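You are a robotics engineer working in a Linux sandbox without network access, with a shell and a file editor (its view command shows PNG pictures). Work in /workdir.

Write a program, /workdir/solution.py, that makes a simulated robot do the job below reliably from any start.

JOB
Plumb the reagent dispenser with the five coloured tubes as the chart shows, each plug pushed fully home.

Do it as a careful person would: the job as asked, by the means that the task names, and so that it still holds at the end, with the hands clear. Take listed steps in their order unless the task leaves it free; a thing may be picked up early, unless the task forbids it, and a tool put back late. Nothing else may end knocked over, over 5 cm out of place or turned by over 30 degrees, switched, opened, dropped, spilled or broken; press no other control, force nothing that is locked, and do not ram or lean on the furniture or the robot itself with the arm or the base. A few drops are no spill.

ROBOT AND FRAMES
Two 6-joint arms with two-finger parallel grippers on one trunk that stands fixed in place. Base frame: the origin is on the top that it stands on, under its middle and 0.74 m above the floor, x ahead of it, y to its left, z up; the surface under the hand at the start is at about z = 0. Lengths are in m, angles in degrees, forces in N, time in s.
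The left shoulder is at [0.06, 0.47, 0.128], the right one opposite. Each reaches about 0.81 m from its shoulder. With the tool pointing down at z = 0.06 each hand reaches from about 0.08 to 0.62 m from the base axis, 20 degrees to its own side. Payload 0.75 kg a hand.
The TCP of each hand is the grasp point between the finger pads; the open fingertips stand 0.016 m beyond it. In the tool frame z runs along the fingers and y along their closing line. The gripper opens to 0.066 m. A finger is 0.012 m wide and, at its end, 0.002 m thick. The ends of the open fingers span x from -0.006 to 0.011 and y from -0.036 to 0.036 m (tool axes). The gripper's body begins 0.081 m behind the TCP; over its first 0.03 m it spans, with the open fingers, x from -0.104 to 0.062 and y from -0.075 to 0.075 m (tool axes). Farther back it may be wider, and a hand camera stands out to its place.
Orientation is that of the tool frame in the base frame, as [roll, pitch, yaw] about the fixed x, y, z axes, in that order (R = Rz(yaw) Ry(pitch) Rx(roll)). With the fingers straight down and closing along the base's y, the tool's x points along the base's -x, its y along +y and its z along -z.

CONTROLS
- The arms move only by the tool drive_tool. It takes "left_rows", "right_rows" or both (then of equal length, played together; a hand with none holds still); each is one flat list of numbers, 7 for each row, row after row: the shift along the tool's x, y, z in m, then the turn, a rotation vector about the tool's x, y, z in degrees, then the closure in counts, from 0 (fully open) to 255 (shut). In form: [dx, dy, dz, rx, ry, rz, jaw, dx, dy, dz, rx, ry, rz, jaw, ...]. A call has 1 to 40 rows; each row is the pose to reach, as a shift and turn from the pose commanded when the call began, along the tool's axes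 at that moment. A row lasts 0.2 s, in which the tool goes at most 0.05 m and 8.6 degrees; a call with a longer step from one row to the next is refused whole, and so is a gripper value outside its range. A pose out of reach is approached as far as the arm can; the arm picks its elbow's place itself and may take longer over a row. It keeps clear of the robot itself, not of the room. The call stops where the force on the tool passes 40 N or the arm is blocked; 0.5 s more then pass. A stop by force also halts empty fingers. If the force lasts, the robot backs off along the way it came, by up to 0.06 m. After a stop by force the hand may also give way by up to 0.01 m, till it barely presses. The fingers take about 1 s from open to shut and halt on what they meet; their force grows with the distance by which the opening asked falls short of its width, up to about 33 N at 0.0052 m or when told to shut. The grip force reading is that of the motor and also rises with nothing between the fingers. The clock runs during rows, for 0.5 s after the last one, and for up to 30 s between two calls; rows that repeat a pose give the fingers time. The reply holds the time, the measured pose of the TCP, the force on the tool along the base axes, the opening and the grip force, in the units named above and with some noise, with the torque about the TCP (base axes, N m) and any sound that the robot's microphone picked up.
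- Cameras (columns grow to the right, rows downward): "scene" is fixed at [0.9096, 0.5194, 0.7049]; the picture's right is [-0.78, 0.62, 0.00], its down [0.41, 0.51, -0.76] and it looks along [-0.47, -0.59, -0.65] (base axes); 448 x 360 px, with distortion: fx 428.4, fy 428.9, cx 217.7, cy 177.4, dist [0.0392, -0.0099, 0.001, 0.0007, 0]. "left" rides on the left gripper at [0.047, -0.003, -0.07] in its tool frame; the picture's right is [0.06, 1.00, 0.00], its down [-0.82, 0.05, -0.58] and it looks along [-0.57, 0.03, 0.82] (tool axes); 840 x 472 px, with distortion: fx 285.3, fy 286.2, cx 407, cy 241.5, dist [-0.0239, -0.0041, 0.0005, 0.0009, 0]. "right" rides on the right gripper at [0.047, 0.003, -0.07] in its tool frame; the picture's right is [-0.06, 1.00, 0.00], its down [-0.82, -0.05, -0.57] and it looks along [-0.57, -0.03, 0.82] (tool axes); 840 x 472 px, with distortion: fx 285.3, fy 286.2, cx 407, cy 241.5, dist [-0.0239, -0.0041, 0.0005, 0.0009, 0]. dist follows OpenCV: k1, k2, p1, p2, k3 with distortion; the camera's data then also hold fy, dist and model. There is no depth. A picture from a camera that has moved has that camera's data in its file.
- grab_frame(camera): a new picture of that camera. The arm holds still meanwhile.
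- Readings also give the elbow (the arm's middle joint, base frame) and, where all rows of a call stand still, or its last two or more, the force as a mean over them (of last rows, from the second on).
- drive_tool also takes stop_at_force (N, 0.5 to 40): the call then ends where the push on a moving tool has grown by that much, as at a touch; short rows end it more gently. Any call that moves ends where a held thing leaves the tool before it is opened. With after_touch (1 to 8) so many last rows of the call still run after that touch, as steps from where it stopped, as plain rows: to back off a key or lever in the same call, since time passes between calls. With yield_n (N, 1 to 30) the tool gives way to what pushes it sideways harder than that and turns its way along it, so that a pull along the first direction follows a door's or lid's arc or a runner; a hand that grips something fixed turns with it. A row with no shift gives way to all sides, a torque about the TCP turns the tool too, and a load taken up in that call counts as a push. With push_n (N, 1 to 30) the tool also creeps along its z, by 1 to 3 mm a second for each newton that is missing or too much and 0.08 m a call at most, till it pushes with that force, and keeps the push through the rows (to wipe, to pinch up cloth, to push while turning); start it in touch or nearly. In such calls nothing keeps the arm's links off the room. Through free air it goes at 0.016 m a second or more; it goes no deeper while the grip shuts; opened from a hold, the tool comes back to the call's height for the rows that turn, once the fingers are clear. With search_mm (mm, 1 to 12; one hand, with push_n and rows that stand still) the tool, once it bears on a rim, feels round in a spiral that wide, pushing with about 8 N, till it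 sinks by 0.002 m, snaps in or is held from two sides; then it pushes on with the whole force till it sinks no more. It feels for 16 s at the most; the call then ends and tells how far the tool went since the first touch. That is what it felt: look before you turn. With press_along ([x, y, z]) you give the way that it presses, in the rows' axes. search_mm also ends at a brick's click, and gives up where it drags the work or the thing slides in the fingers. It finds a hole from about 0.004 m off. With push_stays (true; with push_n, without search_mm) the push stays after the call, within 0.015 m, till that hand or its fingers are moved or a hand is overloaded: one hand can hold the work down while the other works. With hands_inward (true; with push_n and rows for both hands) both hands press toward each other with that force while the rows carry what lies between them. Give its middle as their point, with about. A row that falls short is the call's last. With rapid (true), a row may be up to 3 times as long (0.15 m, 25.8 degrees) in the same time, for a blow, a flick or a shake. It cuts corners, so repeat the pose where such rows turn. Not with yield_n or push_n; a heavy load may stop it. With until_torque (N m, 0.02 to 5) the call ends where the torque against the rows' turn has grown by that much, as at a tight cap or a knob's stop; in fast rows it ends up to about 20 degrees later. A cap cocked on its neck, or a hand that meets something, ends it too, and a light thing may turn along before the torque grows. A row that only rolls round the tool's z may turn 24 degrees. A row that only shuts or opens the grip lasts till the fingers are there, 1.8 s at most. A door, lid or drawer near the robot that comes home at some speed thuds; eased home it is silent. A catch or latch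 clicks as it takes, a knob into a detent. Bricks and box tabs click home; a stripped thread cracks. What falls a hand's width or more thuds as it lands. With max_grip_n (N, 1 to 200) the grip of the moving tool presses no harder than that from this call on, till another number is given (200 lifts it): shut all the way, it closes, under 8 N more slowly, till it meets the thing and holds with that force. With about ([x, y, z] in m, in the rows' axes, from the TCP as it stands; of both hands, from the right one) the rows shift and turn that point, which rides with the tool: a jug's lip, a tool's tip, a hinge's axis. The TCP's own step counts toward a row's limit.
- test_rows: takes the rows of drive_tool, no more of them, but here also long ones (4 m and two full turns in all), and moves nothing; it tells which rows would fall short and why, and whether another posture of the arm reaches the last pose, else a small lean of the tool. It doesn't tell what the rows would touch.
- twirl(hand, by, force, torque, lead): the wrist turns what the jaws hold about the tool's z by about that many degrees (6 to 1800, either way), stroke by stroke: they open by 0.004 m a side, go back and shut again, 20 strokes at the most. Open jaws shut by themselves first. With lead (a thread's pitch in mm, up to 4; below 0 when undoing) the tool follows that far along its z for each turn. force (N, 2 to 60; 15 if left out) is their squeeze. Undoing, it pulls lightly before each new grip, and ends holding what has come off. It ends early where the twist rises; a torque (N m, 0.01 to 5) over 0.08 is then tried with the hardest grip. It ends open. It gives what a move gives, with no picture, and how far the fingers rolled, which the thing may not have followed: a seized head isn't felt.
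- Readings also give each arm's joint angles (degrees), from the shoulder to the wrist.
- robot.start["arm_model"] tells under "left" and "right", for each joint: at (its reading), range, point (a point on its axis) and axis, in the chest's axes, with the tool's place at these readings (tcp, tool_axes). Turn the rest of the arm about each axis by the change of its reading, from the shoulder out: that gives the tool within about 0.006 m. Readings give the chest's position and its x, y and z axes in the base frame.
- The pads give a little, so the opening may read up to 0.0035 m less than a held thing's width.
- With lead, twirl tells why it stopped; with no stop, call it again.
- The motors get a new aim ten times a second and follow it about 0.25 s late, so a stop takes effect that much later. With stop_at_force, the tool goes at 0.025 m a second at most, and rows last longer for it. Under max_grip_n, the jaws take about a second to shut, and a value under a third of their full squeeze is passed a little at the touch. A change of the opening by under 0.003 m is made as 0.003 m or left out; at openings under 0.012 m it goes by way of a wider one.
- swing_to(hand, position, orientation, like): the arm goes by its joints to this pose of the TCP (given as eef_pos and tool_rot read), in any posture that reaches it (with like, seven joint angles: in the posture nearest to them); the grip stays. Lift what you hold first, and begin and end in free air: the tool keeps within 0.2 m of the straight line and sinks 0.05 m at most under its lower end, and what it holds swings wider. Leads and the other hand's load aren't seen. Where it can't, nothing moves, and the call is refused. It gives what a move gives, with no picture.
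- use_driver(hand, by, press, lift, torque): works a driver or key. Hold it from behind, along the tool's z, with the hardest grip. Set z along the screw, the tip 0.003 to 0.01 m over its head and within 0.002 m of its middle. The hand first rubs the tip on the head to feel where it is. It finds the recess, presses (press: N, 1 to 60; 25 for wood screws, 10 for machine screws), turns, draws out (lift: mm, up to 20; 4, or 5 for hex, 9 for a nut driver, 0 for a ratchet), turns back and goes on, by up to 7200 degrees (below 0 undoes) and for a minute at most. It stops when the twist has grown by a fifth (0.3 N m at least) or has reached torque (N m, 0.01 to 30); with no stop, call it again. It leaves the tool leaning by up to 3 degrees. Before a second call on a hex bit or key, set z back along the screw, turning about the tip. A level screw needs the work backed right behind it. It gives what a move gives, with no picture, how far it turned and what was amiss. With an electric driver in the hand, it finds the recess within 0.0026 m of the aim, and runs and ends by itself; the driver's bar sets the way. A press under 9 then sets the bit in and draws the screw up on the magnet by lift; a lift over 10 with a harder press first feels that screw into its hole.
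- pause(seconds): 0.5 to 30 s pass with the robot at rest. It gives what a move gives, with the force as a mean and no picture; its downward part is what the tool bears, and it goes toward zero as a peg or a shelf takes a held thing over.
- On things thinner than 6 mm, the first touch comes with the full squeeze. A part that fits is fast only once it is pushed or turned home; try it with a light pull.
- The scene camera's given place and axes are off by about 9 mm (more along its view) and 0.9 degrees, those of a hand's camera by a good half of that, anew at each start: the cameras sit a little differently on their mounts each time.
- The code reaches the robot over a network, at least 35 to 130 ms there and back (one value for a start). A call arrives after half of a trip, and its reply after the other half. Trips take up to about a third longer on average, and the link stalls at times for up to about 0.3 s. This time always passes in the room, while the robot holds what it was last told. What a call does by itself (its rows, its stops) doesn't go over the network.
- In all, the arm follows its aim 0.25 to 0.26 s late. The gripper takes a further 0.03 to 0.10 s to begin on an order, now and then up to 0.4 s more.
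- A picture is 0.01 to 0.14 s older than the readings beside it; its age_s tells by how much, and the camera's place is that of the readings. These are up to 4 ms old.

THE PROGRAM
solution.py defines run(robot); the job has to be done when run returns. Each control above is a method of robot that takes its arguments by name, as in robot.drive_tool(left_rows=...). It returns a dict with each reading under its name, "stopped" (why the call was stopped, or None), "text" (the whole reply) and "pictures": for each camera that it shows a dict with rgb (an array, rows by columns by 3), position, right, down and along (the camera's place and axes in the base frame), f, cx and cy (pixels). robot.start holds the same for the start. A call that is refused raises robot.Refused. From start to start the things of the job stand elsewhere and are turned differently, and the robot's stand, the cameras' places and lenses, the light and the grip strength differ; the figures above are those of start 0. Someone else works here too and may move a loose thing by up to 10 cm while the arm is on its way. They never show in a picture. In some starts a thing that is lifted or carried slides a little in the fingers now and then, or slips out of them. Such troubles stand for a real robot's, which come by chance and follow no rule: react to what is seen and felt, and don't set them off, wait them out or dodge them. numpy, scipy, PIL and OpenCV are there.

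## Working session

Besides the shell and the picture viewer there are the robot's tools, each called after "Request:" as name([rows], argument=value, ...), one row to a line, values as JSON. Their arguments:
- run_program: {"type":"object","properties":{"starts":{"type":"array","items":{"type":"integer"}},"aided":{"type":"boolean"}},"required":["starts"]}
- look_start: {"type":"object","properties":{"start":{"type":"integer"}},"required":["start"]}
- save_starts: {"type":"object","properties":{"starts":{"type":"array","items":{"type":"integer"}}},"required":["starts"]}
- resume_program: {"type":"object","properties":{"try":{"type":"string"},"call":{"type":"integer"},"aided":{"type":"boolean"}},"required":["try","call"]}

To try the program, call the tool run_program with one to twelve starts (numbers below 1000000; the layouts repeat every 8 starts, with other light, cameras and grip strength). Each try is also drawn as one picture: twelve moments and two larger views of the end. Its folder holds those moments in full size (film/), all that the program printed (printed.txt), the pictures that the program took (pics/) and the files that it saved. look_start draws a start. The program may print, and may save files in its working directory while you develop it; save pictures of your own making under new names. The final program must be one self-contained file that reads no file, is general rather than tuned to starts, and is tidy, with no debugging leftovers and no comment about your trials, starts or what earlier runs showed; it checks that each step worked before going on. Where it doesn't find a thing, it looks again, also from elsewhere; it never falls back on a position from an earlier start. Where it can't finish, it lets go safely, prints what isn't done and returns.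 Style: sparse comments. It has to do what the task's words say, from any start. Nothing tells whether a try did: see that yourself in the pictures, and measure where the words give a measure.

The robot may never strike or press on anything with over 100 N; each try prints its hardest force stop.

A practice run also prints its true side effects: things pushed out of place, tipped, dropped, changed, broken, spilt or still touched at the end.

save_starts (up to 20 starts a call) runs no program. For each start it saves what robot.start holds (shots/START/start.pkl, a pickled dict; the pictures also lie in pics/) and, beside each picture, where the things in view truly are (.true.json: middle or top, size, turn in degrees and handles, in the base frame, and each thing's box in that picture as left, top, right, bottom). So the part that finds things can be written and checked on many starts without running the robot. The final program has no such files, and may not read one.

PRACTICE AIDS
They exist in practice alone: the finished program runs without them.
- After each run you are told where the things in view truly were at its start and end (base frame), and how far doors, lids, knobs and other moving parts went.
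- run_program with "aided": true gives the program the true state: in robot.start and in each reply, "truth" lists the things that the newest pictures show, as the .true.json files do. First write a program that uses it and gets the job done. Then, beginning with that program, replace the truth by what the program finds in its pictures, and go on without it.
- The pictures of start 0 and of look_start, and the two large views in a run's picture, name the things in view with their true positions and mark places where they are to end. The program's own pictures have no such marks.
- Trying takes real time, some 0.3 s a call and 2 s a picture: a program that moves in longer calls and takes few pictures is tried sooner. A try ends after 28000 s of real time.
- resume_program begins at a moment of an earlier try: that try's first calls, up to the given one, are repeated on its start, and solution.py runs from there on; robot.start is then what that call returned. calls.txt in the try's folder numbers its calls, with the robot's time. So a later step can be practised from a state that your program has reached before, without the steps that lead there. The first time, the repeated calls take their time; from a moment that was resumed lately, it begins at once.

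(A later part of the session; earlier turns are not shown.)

```bash
cd /workdir; sed -n 1,420p src/p9_job.py
```

```text
# ---------------------------------------------------------------- the job

PROBES = 0.001 * np.array([(-0.5, 0), (-2, 0), (1.2, 0), (-0.5, 0), (-3.3, 0), (2.6, 0), (-1, 1.5), (-1, -1.5), (0.5, 0)])
FORCES = (8, 11, 14, 17, 20, 23, 26)
PLUG_GAP = (0.0115, 0.0175)
LOOSE = 6


class Tube:
    """What is known of one tube; `ports` tells which arm takes which port, in their order."""

    def __init__(self, colour, ports, plugs):
        self.colour, self.ports, self.missed, self.regrips = colour, ports, [], 0
        a, b = (mouth(port) for port in ports.values())
        self.middle = (a + b) / 2
        self.place = plugs[0].frame.p if plugs else self.middle * [0, 1, 0] + [0.14, 0, 0]
        self.length = 0.23 + 0.77 * abs(a[1] - b[1])
        self.between_tails, self.tether = self.length - 2 * norm(TAIL), self.length - 0.1

    def partner(self, port):
        return next(other for other in self.ports.values() if other != port)

    def arm_for(self, port):
        return next(arm for arm, own in self.ports.items() if own == port)


class Job:
    def __init__(self, robot):
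        self.link = Link(robot)
        self.arms = [Arm(self.link, side) for side in SIDES]
        self.room = Room(self.arms)
        self.survey, self.planner = Survey(self.link, self.room), Planner(self.room)
        self.tubes, self.unsure = [], {}

    # ---- taking hold and letting go

    def grab(self, arm, plug):
        expected = arm.tool.inverse() @ plug.frame
        arm.grip(0)
        if not PLUG_GAP[0] < arm.gap < PLUG_GAP[1]:
            raise Trouble("the fingers did not close on the plug")
        arm.held = Plug(plug.colour, plug_frame(expected.p * [1, 0, 1], expected.R[:, 2] * [1, 0, 1], expected.R[:, 0]))
        arm.leans = [arm.held.lean]

    def close_in(self, arm, plug, frame, grasp):
        """From a stand-off, homes in on the plug by eye and takes it."""
        for back in (0.05, 0.02, 0.02, 0.02, 0.02):
            arm.settle((frame @ grasp).back(back), 0.002, 1)
            before, plug = plug, follow_plug(plug, arm.look())
            if plug is None or (plug.lying and (norm(plug.frame.p - before.frame.p) > 0.009 or angle(plug.axis, before.axis) > 20)):
                raise Trouble("the plug is no longer where it was")
            frame = plug_frame(plug.frame.p, plug.axis * [1, 1, not plug.lying], frame.R[:, 0])
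            if back < 0.03 and norm(plug.frame.p - before.frame.p) < 0.004:
                break
        arm.settle(frame @ grasp, tries=2)
        self.grab(arm, plug)

    @staticmethod
    def inspect(arm, *guesses):
        """Measures how the plug sits in the fingers, unless it is hidden; returns the picture."""
        view, colour = arm.look(), arm.held.colour
        if arm.gap < PLUG_GAP[0]:
            raise Trouble("the plug slipped out of the fingers")
        own = view.at(arm.mount)
        own.mask = np.zeros_like(view.mask)
        fit = max((fit_held(own, plug) for plug in (arm.held, *guesses)), key=lambda one: one.match)
        if fit.match > 0.37:
            # The camera sees the plug side on, so one picture can misjudge its lean.
            plug = Plug(colour, fit.frame)
            arm.leans = arm.leans[-2:] + [plug.lean]
            arm.held = Plug(colour, refine_plug([own], colour, plug.tipped(np.median(arm.leans), plug.frame.p).frame, 0.003, 1, (3, 2, 2), True).frame)
        return view

    def takers(self, tube):
        """The port for which each arm would take a loose plug of the tube."""
        seated = self.seated(tube)
        if not seated:
            return tube.ports
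        port = tube.partner(seated[0])
        return {arm: port for arm in self.arms if arm is tube.arm_for(port) or self.planner.seat_room(arm, grasp_pose(), port, seated[0]) > 0.003}

    def ready(self, tube, arm, well=False):
        """Whether the arm can plug in what it holds, the way it holds it; `well` asks for about as good a grip as any."""
        port = self.takers(tube).get(arm)
        if port is None:
            return False
        spare, best = (self.planner.seat_room(arm, grasp, port, tube.partner(port)) for grasp in (arm.grasp, grasp_pose()))
        return spare > -0.001 and (not well or (41 < arm.held.lean < 68 and spare > min(0.003, best - 0.003)))

    def ways_to_pick(self, tube, plugs):
        ways, takers = [], self.takers(tube)
        for arm, plug in itertools.product(self.arms, plugs):
            others = [Post((0, 0), BODY_RADIUS, (-0.012, 0.02), p.frame) for p in plugs if p is not plug]
            missed = sum(norm(plug.frame.p - place) < 0.015 for place in tube.missed)
            port = takers.get(arm) or next(iter(takers.values()))
            for cost, frame, grasp in self.planner.grasps_for(arm, plug, port, tube.partner(port), others=others)[:8]:
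                ways.append((cost + missed * (2 + 2 * self.room.random.random()), arm, plug, frame, grasp))
        return sorted(ways, key=lambda way: way[0])

    def pick(self, tube):
        """Takes a loose plug of the tube."""
        ways, seated = [], self.seated(tube)
        for plugs in self.survey.search(tube.colour, tube.place):
            if seated and plugs:
                plugs = plugs[:1]
                self.room.thicket.span(tube.colour, [seat_frame(seated[0], 0).out(TAIL), plugs[0].frame.out(TAIL)], tube.between_tails)
                for view in self.survey.views:
                    self.room.thicket.carve(view, self.room.screens())
            if ways := self.ways_to_pick(tube, plugs):
                break
        for _, arm, plug, frame, grasp in ways[:4]:
            self.survey.park(self.room.other(arm))
            path = self.room.route({arm: arm.chain.solve((frame @ grasp).back(0.05))})
            if path is not None:
                break
        else:
            raise Trouble("no loose plug within reach")
        self.room.thicket.drop(tube.colour)
        tube.place = plug.frame.p
        tube.missed.append(plug.frame.p)
        sides = finger_room(frame, [other for other in plugs if other is not plug]) if grasp.R[1, 1] ** 2 > 0.99 else (OPEN / 2,) * 2
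        arm.grip(sum(sides))
        follow([arm], path)
        self.close_in(arm, plug, frame, grasp.shifted([0, (sides[1] - sides[0]) / 2, 0]))
        tube.missed.pop()
        arm.slide(arm.tool.back(0.02).shifted(0.02 * UP))
        self.inspect(arm)

    def reins(self, tube, arm):
        """A test for paths of the arm that keeps the tube slack, where its other end is fixed or held."""
        other = self.room.other(arm)
        ends = [seat_frame(port, 0).out(TAIL) for port in self.seated(tube)] + ([other.tail(other.q)] if other.held else [])
        if not ends:
            return None
        most = max(tube.tether - 0.015, norm(arm.tail(arm.q) - ends[0]) + 0.004)
        return lambda paths: most - norm(arm.tail(paths[arm]) - ends[0])

    def lay_down(self, tube, arm):
        """Puts the held plug on the table, so that it can be gripped well from there."""
        reins, seated = self.reins(tube, arm), self.seated(tube)
        if not reins and arm.tool.p[2] < 0.8 * tube.length:
            with contextlib.suppress(Trouble):
                self.dangle(tube, arm)
        origin, stretch = mouth(seated[0]) if seated else tube.place, 0.12 if reins else 0.9 * tube.length
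        tools = self.planner.resting_poses(arm, self.takers(tube), origin, stretch, self.survey.litter)
        slack = (tool for tool in tools if not reins or reins({arm: arm.chain.solve(tool)}) > 0.01)
        for tool in itertools.islice(slack, 6):
            path = self.room.route({arm: arm.chain.solve(tool.shifted(0.03 * UP))}, leeway=reins, effort=150)
            if path is not None:
                follow([arm], path, 0.025)
                arm.settle(tool, 0.002, 2)
                break
        tube.place = arm.tool.out(PAD) * [1, 1, 0]
        self.let_go(arm)

    def true_up(self, tube, arm):
        """Rights the plug in the loosened fingers by rolling it flat onto the table."""
        reins, before = self.reins(tube, arm), arm.held
        lean = np.clip(LEAN, before.lean - 45, before.lean + 45)
        tips = np.radians(np.linspace(before.lean - lean, 0, 6))[:, None]
        options = self.planner.truing_poses(arm, lean, self.survey.litter)
        for tool, ahead in itertools.islice((o for o in options if not reins or reins({arm: arm.chain.solve(o[0])}) > 0.015), 8):
            arc = 0.022 * np.abs(np.sin(tips)) * UP - 0.035 * (1 - np.cos(tips)) * np.sign(tips[0]) * ahead - 0.001 * UP
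            sweep = arm.chain.solve(Pose(tool.p + np.vstack([arc[0] + 0.025 * UP, arc]), [tool.R] * 7))
            path = self.room.route({arm: sweep[0]}, leeway=reins, effort=150) if arm.chain.slack(sweep).min() > 0 else None
            if path is not None:
                break
        else:
            raise Trouble("no room to right the plug")
        follow([arm], path, 0.025)
        follow([arm], sweep[1:2, None], 0.01)
        arm.limit_grip(LOOSE)
        try:
            follow([arm], sweep[2:, None], 0.004)
            arm.settle(tool.shifted(-0.001 * UP), tries=2)
        finally:
            arm.limit_grip(200)
        arm.held, arm.leans, tube.place = before.tipped(lean, PAD), [], tool.p
        arm.slide(arm.tool.back(0.02).shifted(0.02 * UP))
        self.inspect(arm, before, before.tipped((lean + before.lean) / 2, PAD))

    def regrip(self, tube, arm):
        tube.regrips += 1
        if arm in self.takers(tube) and well_placed(arm.grasp) and tube.regrips % 4:
            self.true_up(tube, arm)
        else:
            self.lay_down(tube, arm)

    @staticmethod
    def let_go(arm):
        arm.grip(0.027)
        arm.slide(arm.tool.back(0.035), 0.012)

    def withdraw(self, arm):
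        """Draws the hand out from under the tube that it has let go of, as straight back as there is room."""
        ways = []
        for k, (back, up) in enumerate(((0.07, 0), (0.06, 0.025), (0.045, 0.05), (0.03, 0.07), (0, 0.08))):
            path = arm.chain.solve(arm.tool.line_to(arm.tool.back(back).shifted(up * UP)))
            if arm.chain.slack(path).min() > -2 and self.room.clearance(arm, path).min() > min(self.room.clearance(arm, arm.q) - 0.002, 0.005):
                ways.append((0.3 * k + 100 * self.room.brush(arm, path).sum(-1).mean(), path))
        if ways:
            follow([arm], min(ways, key=lambda way: way[0])[1][:, None], 0.02)

    def give_way(self, tube, arm):
        """Parks the empty hand without taking it through the tube."""
        ends = [seat_frame(port, 0).out(TAIL) for port in self.seated(tube)] + [other.tail(other.q) for other in self.holders()]
        if len(ends) == 2:
            self.room.thicket.span(tube.colour, ends, tube.between_tails)
        try:
            self.survey.park(arm)
        finally:
            if len(self.seated(tube)) < 2:
                self.room.thicket.drop(tube.colour)

    # ---- getting the second plug into the other hand

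    def hoist(self, holder, goal):
        """Rises to the goal's height as steeply as it can, so that the tube is not dragged over the others."""
        shoulder = holder.chain.shoulder.p
        for part in (0, 0.25, 0.5, 0.75):
            place = goal.p + (1 - part) * (holder.tool.p - goal.p) * [1, 1, 0]
            q = holder.chain.solve(Pose(place, rz(heading(place - shoulder) - heading(goal.p - shoulder)) @ goal.R))
            path = self.room.route({holder: q}, 0.03, effort=0) if holder.chain.slack(q) > 0 and norm(place - goal.p) > 0.05 else None
            if path is not None:
                follow([holder], path, 0.025)
                return

    def plugging_posture(self, tube, arm):
        port = tube.ports[arm]
        return arm.chain.solve(self.planner.best_seat(arm, port, grasp_pose(), tube.partner(port))[0] @ grasp_pose())

    def present(self, tube, holder, rotations, offsets):
        """Holds the tube so that its free plug hangs where the other hand can get at it."""
        near = self.plugging_posture(tube, self.room.other(holder))
        for tool, place in self.planner.hanging_holds(holder, rotations, offsets, tube.middle, near)[:6]:
            q = holder.chain.solve(tool)
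            if self.room.route({holder: q}, 0.03) is not None:
                if tool.p[2] > holder.tool.p[2] + 0.08:
                    self.hoist(holder, tool)
                self.room.go({holder: q}, 0.025, margin=0.03)
                tube.place = place
                return
        raise Trouble("no room to let the tube hang")

    def dangle(self, tube, holder):
        g = grid(yaw=np.arange(-120, 121, 15), pitch=(-15, 0, 15, 30, 50), roll=np.arange(0, 360, 30))
        rotations = rz(g["yaw"]) @ ry(90 + g["pitch"]) @ rz(g["roll"])
        rotations = rotations[(rotations @ holder.held.axis)[:, 2] > -0.05]
        axes = rotations @ holder.held.axis
        bend = np.radians(angle(axes, UP))[:, None] / 2
        hang = (0.15 * (1 - np.cos(bend)) - tube.length) * UP - 0.11 * np.sin(bend) * level(heading(axes))
        self.present(tube, holder, rotations, rotations @ holder.held.frame.p + hang)

    def spot_hanging(self, tube, catcher, place, near):
        """The plug that hangs near this place, and the course of its tube."""
        top = self.room.other(catcher).tool.p
        tools, cost = self.planner.catch_costs(catcher, place, near)
        best = tools[np.argmin(cost)]
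        facing, views = heading(best.R[:, 2]), []
        self.room.hanging = [Post(place[:2], 0.05, (0, top[2]))]
        for wide, rise in ((40, 0), (45, 0), (60, 0), (90, 0.08), (180, 0.08)):
            postures = self.room.viewpoints(catcher, place + rise * UP, (0.2, 0.27), (20, 55), (facing - wide, facing + wide), 4000, catcher.chain.solve(best), wide)
            eyes = [view.pose.p for view in views] + [9 * UP]
            view = self.survey.view(catcher, postures[cdist((catcher.chain.tool(postures) @ catcher.mount).p, eyes).min(1) > 0.07])
            if view is not None:
                views = views[-2:] + [view]
                for plug in self.survey.plugs_in(views, tube.colour) if views[1:] else []:
                    if norm(plug.frame.p - top) < tube.length + 0.04 and plug.frame.p[2] < top[2] - 0.08:
                        self.room.hanging = []
                        return plug, hanging_tube(views, plug)
        raise Trouble("the free plug was not found")

    def catch(self, tube, holder):
        catcher = self.room.other(holder)
        port, near = tube.ports[catcher], self.plugging_posture(tube, catcher)
        self.survey.park(catcher)
        self.dangle(tube, holder)
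        for good in (4.5, 7, np.inf):
            plug, cord = self.spot_hanging(tube, catcher, tube.place, near)
            ways = [] if plug.lying else self.planner.grasps_for(catcher, plug, port, tube.partner(port), cord=cord, near=near)
            self.room.hanging = [cord, Post(plug.frame.p[:2], 0.012, (0, plug.frame.p[2]))]
            paths = ((self.room.route({catcher: catcher.chain.solve((frame @ grasp).back(0.05))}), frame, grasp) for cost, frame, grasp in ways[:4] if cost < good)
            if way := next((way for way in paths if way[0] is not None), None):
                break
            if norm((plug.frame.p - holder.tool.p)[:2]) > 0.12:
                raise Trouble("the hanging tube has caught on something")
            turns = rz(np.arange(-45, 46, 15))
            offset = plug.frame.p - holder.tool.p - 0.03 * UP * (plug.frame.p[2] < 0.03)
            self.survey.park(catcher)
            self.room.hanging = []
            self.present(tube, holder, turns @ holder.tool.R, turns @ offset)
        else:
            raise Trouble("the free plug is out of reach")
        path, frame, grasp = way
        catcher.grip(0.036)
        follow([catcher], path)
        self.room.hanging = []
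        self.close_in(catcher, plug, frame, grasp)
        for arm in self.arms:
            self.inspect(arm)
        tube.tether = norm(holder.tail(holder.q) - catcher.tail(catcher.q))

    # ---- plugging in

    def carry(self, tube, first):
        """Takes the first arm's plug over its port, while the other hand follows with its own as near as it may."""
        second, port = self.room.other(first), tube.ports[first]
        later = tube.partner(port)
        seat, _ = self.planner.best_seat(first, port, first.grasp, later, first.q)
        hover = (seat @ first.grasp).shifted(HOVER * UP)
        busy = first.chain.solve(Pose([hover.p + 0.02 * UP, hover.p - HOVER * UP, hover.back(0.06).p], [hover.R] * 3))

        def reins(paths):
            return tube.tether + 0.004 - norm(first.tail(paths[first]) - second.tail(paths[second]))

        for q in self.planner.waiting_postures(second, later, port, busy, tube.tether)[:5]:
            path = self.room.route({first: busy[0], second: q}, leeway=reins)
            if path is not None:
                follow([first, second], path, 0.025)
                return seat
        raise Trouble("no clear way to the ports")

    def follow_on(self, tube, arm, port):
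        """Takes the second plug of a tube over its port."""
        seat, _ = self.planner.best_seat(arm, port, arm.grasp, tube.partner(port), arm.q)
        self.room.go({arm: arm.chain.solve((seat @ arm.grasp).shifted((HOVER + 0.02) * UP))}, 0.025, leeway=self.reins(tube, arm))
        return seat

    def locate(self, arm, port):
        """What has to be put before the arm's poses to make them true near this port."""
        view = self.inspect(arm)
        body = Post((0, 0), BODY_RADIUS + 0.001, (-0.02, BODY_HALF + 0.001))
        nose = Post((0, 0), NOSE.radius + 0.001, (0, NOSE.z[1] + 0.001))
        fit = sight_port(view, port, self.room.plugged, [part.placed(arm.tool @ arm.held.frame) for part in (body, nose)])
        return fit.frame @ view.pose.inverse() if fit.found > 14 else Pose()

    def align(self, arm, port, seat):
        """Brings the plug's nose over the bore by eye; returns the seat and the tool's pose for it, as the arm's readings have them."""
        home = seat @ arm.grasp
        for attempt in range(5):
            arm.settle(home.shifted(HOVER * UP), 0.001, 2)
            goal = self.locate(arm, port).inverse() @ seat
            tilt = (goal @ arm.grasp).step_to(arm.tool)[3:]
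            # The plug has some play between the pads, so the last of its tilt is only halved.
            tip = goal.out(NOSE.z[1] * UP)
            home = Pose(tip, turn(tilt * (0.5 if attempt else 0))) @ (goal @ arm.grasp).shifted(-tip)
            miss = (arm.tool @ arm.held.frame).out(NOSE.z[1] * UP) - tip - HOVER * UP
            if norm(miss) < 0.0035 and norm(tilt) < np.radians(4 + 1.5 * attempt):
                return goal, home
        raise Trouble(f"the plug could not be lined up with {port}")

    @staticmethod
    def height(arm, goal):
        return (arm.tool @ arm.held.frame).p[2] - goal.p[2]

    def find_bore(self, arm, port, seat):
        """Feels for the bore with light pushes till the nose is in it; returns the seat as the arm's own readings have it."""
        for attempt, (ahead, aside) in enumerate(PROBES):
            if attempt % 3 == 0:
                goal, aligned = self.align(arm, port, seat)
            home = aligned.shifted(goal.R @ [-ahead, aside, 0])
            arm.settle(home.shifted(0.013 * UP), 0.0007, 2)
            arm.press(home.shifted(0.01 * UP), 1)
            arm.press(home.shifted(0.0085 * UP), 4)
            if 0.0082 < self.height(arm, goal) < 0.0102:
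                arm.press(home.shifted(0.0075 * UP), 7)
            if self.height(arm, goal) < 0.0082:
                self.inspect(arm)
                if angle(arm.tool.R @ arm.held.axis, -UP) > 18:
                    raise Trouble("the plug has tipped in the fingers")
                if self.height(arm, goal) < 0.0092:
                    return goal
        raise Trouble(f"the bore of {port} was not found")

    def insert(self, tube, arm, port, seat):
        self.link.heard, tube.place = "", mouth(port) * [0, 1, 0] + [0.06, 0, 0]
        try:
            goal = self.find_bore(arm, port, seat)
        except Trouble:
            arm.slide(arm.tool.shifted(0.02 * UP))
            raise
        self.room.plugged[port], self.unsure[port] = tube.colour, arm
        self.push_home(arm, port, goal, fresh=True)

    def push_home(self, arm, port, goal, fresh=False):
        """Pushes harder and harder, lets go and checks by eye; a plug that is `fresh` in its port has to be heard to snap home."""
        home = goal @ arm.grasp
        home = home.shifted((arm.tool.p - home.p) * [1, 1, 0])
        try:
            for force in FORCES:
                if "snap" not in self.link.heard and self.height(arm, goal) > -0.004:
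                    arm.press(home.shifted(max(self.height(arm, goal) - 0.003, -0.001) * UP), force)
            arm.press(arm.tool, 0)
        finally:
            self.let_go(arm)
        height, _ = self.examine(arm, port)
        self.withdraw(arm)
        snapped = "snap" in self.link.heard
        if not (snapped if height is None else height < HOME and (snapped or not fresh)):
            raise Trouble(f"the plug in {port} is not home")
        del self.unsure[port]

    def examine(self, arm, port):
        """How far the plug in the port is from home (None if unseen), and the correction for the arm's poses."""
        view = arm.look()
        true = view.at(sight_port(view, port, self.room.plugged, []).frame)
        return standing_height(true, port, self.room.plugged[port]), true.pose @ view.pose.inverse()

    def retake(self, tube, arm, port):
        """Grips the plug that is in the port; returns its seat as the arm's own readings have it."""
        seat, _ = self.planner.best_seat(arm, port, grasp_pose(), tube.partner(port), arm.q)
        if not self.room.other(arm).held:
            self.survey.park(self.room.other(arm))
        arm.grip(0.027)
        self.room.go({arm: arm.chain.solve((seat @ grasp_pose()).back(0.04))})
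        height, correction = self.examine(arm, port)
        goal = correction.inverse() @ seat
        plug = Plug(tube.colour, goal.shifted(max(height or 0, 0) * UP))
```

```bash
cd /workdir; sed -n 420,600p src/p9_job.py; cat src/p5_arm.py
```

```text
        plug = Plug(tube.colour, goal.shifted(max(height or 0, 0) * UP))
        arm.settle((plug.frame @ grasp_pose()).back(0.015), 0.002, 1)
        arm.settle(plug.frame @ grasp_pose(), tries=2)
        try:
            self.grab(arm, plug)
        except Trouble:
            if height is None and arm.gap < PLUG_GAP[0]:
                self.forget(port)
            self.let_go(arm)
            raise
        self.link.heard = ""
        return goal

    def forget(self, port):
        del self.room.plugged[port]
        self.unsure.pop(port, None)

    def unplug(self, tube, arm, port):
        if port.startswith("bottle"):
            raise Trouble(f"pulling the plug would lift {port}")
        goal = self.retake(tube, arm, port)
        self.unsure[port], start = arm, arm.tool
        for force in FORCES:
            arm.press(start.shifted((self.height(arm, goal) + 0.003) * UP), -force)
            if self.height(arm, goal) > 0.008:
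                break
        else:
            self.let_go(arm)
            raise Trouble(f"the plug in {port} does not come out")
        self.forget(port)
        arm.slide(start.shifted(0.035 * UP), 0.01)
        self.inspect(arm)

    # ---- the course of the work

    def seated(self, tube):
        return [port for port in tube.ports.values() if port in self.room.plugged]

    def holders(self):
        return [arm for arm in self.arms if arm.held]

    def done(self, tube):
        return all(port in self.room.plugged and port not in self.unsure for port in tube.ports.values())

    def advance(self, tube, stuck):
        """Does the next step for the tube from whatever state it is in; when `stuck` there, goes a step back instead."""
        seated, holders = self.seated(tube), self.holders()
        unsure = [port for port in seated if port in self.unsure]
        fit, well = ([arm for arm in tube.ports if arm.held and not stuck and self.ready(tube, arm, well)] for well in (False, True))
        ready = well or (fit if len(holders) == 2 or tube.regrips > 2 else [])
        if unsure and not stuck:
            self.push_home(self.unsure[unsure[0]], unsure[0], self.retake(tube, self.unsure[unsure[0]], unsure[0]))
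        elif unsure:
            self.unplug(tube, self.unsure.pop(unsure[0]), unsure[0])
        elif not holders:
            if seated and stuck:
                self.unplug(tube, tube.arm_for(seated[0]), seated[0])
            else:
                self.pick(tube)
        elif seated:
            arm, port = holders[0], tube.partner(seated[0])
            self.give_way(tube, self.room.other(arm))
            if ready:
                self.insert(tube, arm, port, self.follow_on(tube, arm, port))
            else:
                self.regrip(tube, arm)
        elif len(holders) == 2:
            if ready:
                self.insert(tube, ready[0], tube.ports[ready[0]], self.carry(tube, ready[0]))
            else:
                self.lay_down(tube, max(holders, key=lambda arm: arm.tool.p[2]))
        elif stuck:
            self.lay_down(tube, holders[0])
            tube.missed.append(tube.place + BODY_FLAT * UP)
        elif ready or tube.regrips > 4:
            self.catch(tube, holders[0])
        else:
            self.regrip(tube, holders[0])

    def recover(self, tube):
        """Notes which hands have lost their plugs, and opens them."""
        self.room.hanging = []
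        if len(self.seated(tube)) < 2:
            self.room.thicket.drop(tube.colour)
        for arm in self.arms:
            if arm.jaw == 255 and not (arm.held and arm.gap > PLUG_GAP[0]):
                with contextlib.suppress(Trouble):
                    arm.grip(OPEN)

    def plumb(self, tube):
        failures, setbacks, tube.regrips = collections.Counter(), 0, 0
        for _ in range(30):
            if self.done(tube) or setbacks >= 10:
                break
            state = len(self.seated(tube)), len(self.holders()), len(self.unsure)
            stuck = failures[state] >= (2 if self.holders() or self.unsure else 4)
            try:
                self.advance(tube, stuck)
                failures[state] = 0
            except Trouble as trouble:
                print(f"{tube.colour} tube: {trouble}")
                failures[state], setbacks = 0 if stuck else failures[state] + 1, setbacks + 1
                self.recover(tube)
        self.clear_hands(tube)

    def clear_hands(self, tube):
        for arm in self.holders():
            try:
                self.lay_down(tube, arm)
            except Trouble:
                with contextlib.suppress(Trouble):
                    arm.grip(OPEN)
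        for arm in self.arms + self.arms:
            with contextlib.suppress(Trouble):
                self.give_way(tube, arm)

    def trace(self):
        """Learns anew where the fitted tubes run."""
        for tube in self.tubes:
            self.room.thicket.drop(tube.colour)
            if len(self.seated(tube)) == 2:
                self.room.thicket.span(tube.colour, [seat_frame(port, 0).out(TAIL) for port in self.seated(tube)], tube.between_tails)
        with contextlib.suppress(Trouble):
            self.survey.trace()

    def check_ports(self):
        """Marks as unsure the plugs that aren't seen to be home."""
        for port, height in self.survey.gauge().items():
            if height is not None and height > HOME:
                self.unsure[port] = next(tube.arm_for(port) for tube in self.tubes if port in tube.ports.values())

    def prepare(self):
        for last in (False, False, True):
            try:
                wanted = self.survey.begin()
                break
            except Trouble:
                if last:
                    raise
        plugs, stacked = self.survey.find_tubes()
        self.tubes = [Tube(colour, ports, plugs[colour]) for colour, ports in self.planner.schedule(wanted, plugs, stacked)]

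    def work(self):
        self.prepare()
        for _ in range(3):
            for tube in self.tubes:
                if not self.done(tube):
                    self.plumb(tube)
                    self.trace()
            self.check_ports()
            if all(self.done(tube) for tube in self.tubes):
                return

    def retire(self):
        for arm in self.arms + self.arms:
            with contextlib.suppress(Trouble):
                self.survey.park(arm)


def run(robot):
    job = Job(robot)
    try:
        job.work()
    except Trouble as trouble:
        print(f"Stopped: {trouble}")
    job.retire()
    missing = [colour for colour in COLOURS if not any(tube.colour == colour and job.done(tube) for tube in job.tubes)]
    print(f"Not plumbed: {', '.join(missing)}" if missing else "All five tubes are plumbed.")


# ---------------------------------------------------------------- the arms

class Trouble(Exception):
    """A step that did not work."""


class Link:
    """Calls the robot; keeps its newest readings and what it has heard."""

    def __init__(self, robot):
        self.robot, self.readings, self.heard = robot, dict(robot.start), ""

    def call(self, name, **arguments):
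        try:
            reply = getattr(self.robot, name)(**arguments)
        except self.robot.Refused as refusal:
            raise Trouble(f"{name} was refused: {refusal}") from refusal
        self.readings.update(reply)
        self.heard += "".join(line for line in reply["text"].splitlines() if line.startswith("heard"))
        return reply

    def picture(self, camera):
        return View(self.call("grab_frame", camera=camera)["pictures"][camera])


def whitener(info, floor):
    return np.linalg.cholesky(np.linalg.inv(np.linalg.inv(info + np.eye(6)) + np.linalg.inv(floor))).T


class Arm:
    """One arm with its camera. Poses are true ones in the dispenser's frame; postures are joint readings."""

    def __init__(self, link, side):
        self.link, self.side = link, side
        self.nominal = self.chain = Chain(link.robot.start, side)
        first = View(link.robot.start["pictures"][side])
        self.given_mount = self.mount = self.nominal.tool(self.q).inverse() @ first.pose
        self.finger_views, self.finger_fit, self.wide_view = [first.at(self.mount)], None, None
        self.first_shoulder, self.sightings, self.errors = self.nominal.shoulder, [], np.zeros(17)
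        self.aim, self.bias, self.load, self.jaw, self.held, self.leans = None, np.zeros(6), 0, 0, None, []

    def reading(self, name):
        return self.link.readings[f"{self.side}_{name}"]

    @property
    def q(self):
        return self.nominal.solve(Pose(self.reading("eef_pos"), Rotation.from_euler("xyz", self.reading("tool_rot"), degrees=True).as_matrix()))

    @property
    def gap(self):
        return float(self.reading("width"))

    @property
    def tool(self):
        return self.chain.tool(self.q)

    @property
    def grasp(self):
        """The tool's pose in the frame of the held plug, whose x is taken toward the hand."""
        return plug_frame(self.held.frame.p, self.held.axis, -UP).inverse()

    def tail(self, q):
        """Where the tube is, a little behind the held plug."""
        return (self.chain.tool(q) @ self.held.frame @ Pose(TAIL)).p

    def stand_in(self, frame):
        self.first_shoulder = frame.inverse() @ self.nominal.shoulder
        self.sightings, self.errors = [], np.zeros(17)
        self.chain = self.nominal.changed(self.first_shoulder, np.zeros(6))

    def look(self):
        view = self.link.picture(self.side)
        if len(self.finger_views) < 4 and self.jaw == 0:
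            self.finger_views.append(view.at(self.given_mount))
            self.finger_fit = sight_fingers(self.finger_views, self.gap)
            self.mount = self.finger_fit.frame
        view.pose = self.tool @ self.mount
        mask_fingers(view, self.mount, self.gap, 2)
        if self.jaw == 0:
            self.wide_view = view
        return view

    def outlook(self, q):
        """A view that tells what the camera would have in its picture in this posture."""
        return self.wide_view.at(self.chain.tool(q) @ self.mount)

    def sight(self, view, plugged=()):
        """Puts the view where the dispenser shows it to be and learns from that; tells whether it could."""
        metres, degrees = ((0.015, 4.0), (0.008, 2.5), (0.005, 1.5), (0.002, 0.5))[min(len(self.sightings), 3)]
        fit = sight_dispenser(view, metres, degrees, plugged)
        if fit.found < 120 or fit.share < 0.5:
            return False
        view.pose = fit.frame
        self.sightings.append((self.q, fit.frame, whitener(fit.info, spread(0.001, 0.15))))
        self.calibrate()
        return True

    def calibrate(self):
        """Fits the shoulder's place, the joints' offsets and the camera's mount to all sightings."""
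        postures, poses, weights = zip(*self.sightings)
        seen = Pose([pose.p for pose in poses], [pose.R for pose in poses])
        sigma = np.r_[0.02, 0.02, 0.002, np.radians([0.15, 0.15, 3]), 1, 1, 2.5, 2.5, 2.5]
        fingers = whitener(25 * self.finger_fit.info + spread(0.01, 0.4), spread(0.0003, 0.1))

        def model(x):
            return self.nominal.changed(self.first_shoulder.nudged(x[:6]), np.r_[0, x[6:11]]), self.finger_fit.frame.nudged(x[11:])

        def misfit(x):
            chain, mount = model(x)
            eye = chain.tool(np.array(postures)) @ mount
            steps = np.c_[seen.p - eye.p, turn_vector(seen.R @ np.swapaxes(eye.R, 1, 2))]
            return np.r_[apply(np.array(weights), steps).ravel(), x[:11] / sigma, fingers @ x[11:]]

        self.errors = least_squares(misfit, self.errors, x_scale=np.r_[sigma, [0.002] * 6], loss="soft_l1", f_scale=2, max_nfev=12).x
        self.chain, self.mount = model(self.errors)

    def anchor(self):
        """Rows count from the commanded pose; where that is unknown, the present one is commanded."""
        if self.aim is None:
            self.aim, self.load = self.q - self.chain.slop(self.q)[0], 0
            pose = self.nominal.tool(self.aim)
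            with contextlib.suppress(Trouble):
                self.link.call("swing_to", hand=self.side, position=pose.p.tolist(), like=np.insert(self.aim, 2, 0).tolist(),
                               orientation=Rotation.from_matrix(pose.R).as_euler("xyz", degrees=True).tolist())

    def rows(self, aims):
        steps = self.nominal.tool(self.aim).inverse() @ self.nominal.tool(aims)
        return np.c_[steps.p, np.degrees(turn_vector(steps.R)), np.full(len(aims), self.jaw)].ravel().tolist()

    def aims_for(self, path):
        """Aims that make the soft joints follow the postures."""
        sag, band = self.chain.slop(path)
        moves = np.diff(np.vstack([self.q, path]), axis=0)
        lead, leads = (self.aim - self.load - self.q + sag[0] + self.bias).clip(-band[0], band[0]), []
        for move, limit in zip(moves, band):
            lead = (lead + 6 * move).clip(-limit, limit)
            leads.append(lead)
        return path - sag - self.bias + np.array(leads)

    def straight(self, pose):
        path = self.chain.solve(self.tool.line_to(pose))
        if self.chain.slack(path).min() < min(self.chain.slack(self.q), 0) - 3:
            raise Trouble("a pose is out of reach")
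        return path

    def slide(self, pose, pace=0.02):
        follow([self], self.straight(pose)[:, None], pace)

    def settle(self, pose, tolerance=0.0007, tries=3):
        """Goes straight to the pose and corrects what the joints fall short of."""
        for _ in range(tries):
            self.slide(pose, 0.01)
            if norm(self.tool.p - pose.p) < tolerance:
                break

    def press(self, pose, force):
        """Heads for the pose while the held plug is pushed down with this extra force."""
        self.anchor()
        corners = np.array([self.q, self.chain.solve(pose)])
        if np.isnan(corners).any():
            raise Trouble("a pose is out of reach")
        path = paced([self], corners[:, None], 0.001, 1.0)[:, 0]
        path = np.vstack([path, path[-1:].repeat(max(3 - len(path), 1), 0)])
        load = self.chain.give(self.q, self.held.frame.p, -force * UP)
        loads = self.load + (load - self.load) * np.minimum(np.arange(1, len(path) + 1) / 3, 1)[:, None]
        aims, self.load = self.aims_for(path) + loads, load
        drive([self], aims[:, None])

    def grip(self, gap):
        self.anchor()
        jaw = int(np.clip(255 * (1 - gap / FULL_GAP), 0, 255))
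        if jaw != self.jaw or abs(self.gap - gap) > 0.02:
            self.jaw, self.held = jaw, None
            drive([self], self.aim[None, None])

    def limit_grip(self, force):
        self.anchor()
        drive([self], np.tile(self.aim, (3, 1, 1)), max_grip_n=force)


def drive(arms, aims, **options):
    """Plays the aims (rows x arms x joints). After a stop the commanded poses are unknown."""
    for part in np.array_split(aims, (len(aims) + 39) // 40):
        reply = arms[0].link.call("drive_tool", **{f"{arm.side}_rows": arm.rows(part[:, k]) for k, arm in enumerate(arms)}, **options)
        for k, arm in enumerate(arms):
            arm.aim = None if reply["stopped"] else part[-1, k]
        if reply["stopped"]:
            raise Trouble(f"the arm was stopped: {reply['stopped']}")


def paced(arms, path, pace, degrees=6.5):
    """The path (rows x arms x joints) in rows of at most `pace` metres, without its first one."""
    fine, cost = dense(path, 1.0), 1e-9
    for k, arm in enumerate(arms):
        tools = arm.chain.tool(fine[:, k])
        turns = np.degrees(norm(turn_vector(tools.R[1:] @ np.swapaxes(tools.R[:-1], 1, 2))))
        cost = np.maximum(cost, np.maximum(norm(np.diff(tools.p, axis=0)) / pace, turns / degrees))
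    cost = np.r_[0, np.cumsum(cost)]
    marks = np.linspace(0, cost[-1], int(cost[-1]) + 2)[1:]
    return np.apply_along_axis(lambda joint: np.interp(marks, cost, joint), 0, fine)


def follow(arms, path, pace=0.035):
    """Takes the arms through the postures (rows x arms x joints) together."""
    for arm in arms:
        arm.anchor()
    path = paced(arms, np.concatenate([[[arm.q for arm in arms]], path]), pace)
    aims = np.stack([np.vstack([arm.aim, arm.aims_for(path[:, k])]) for k, arm in enumerate(arms)], 1)
    drive(arms, np.concatenate([paced(arms, aims[k:k + 2], 0.048, 8.3) for k in range(len(path))]))
    for k, arm in enumerate(arms):
        arm.bias, arm.load = (arm.bias + 0.3 * (arm.q - path[-1, k])).clip(-0.4, 0.4), 0
```

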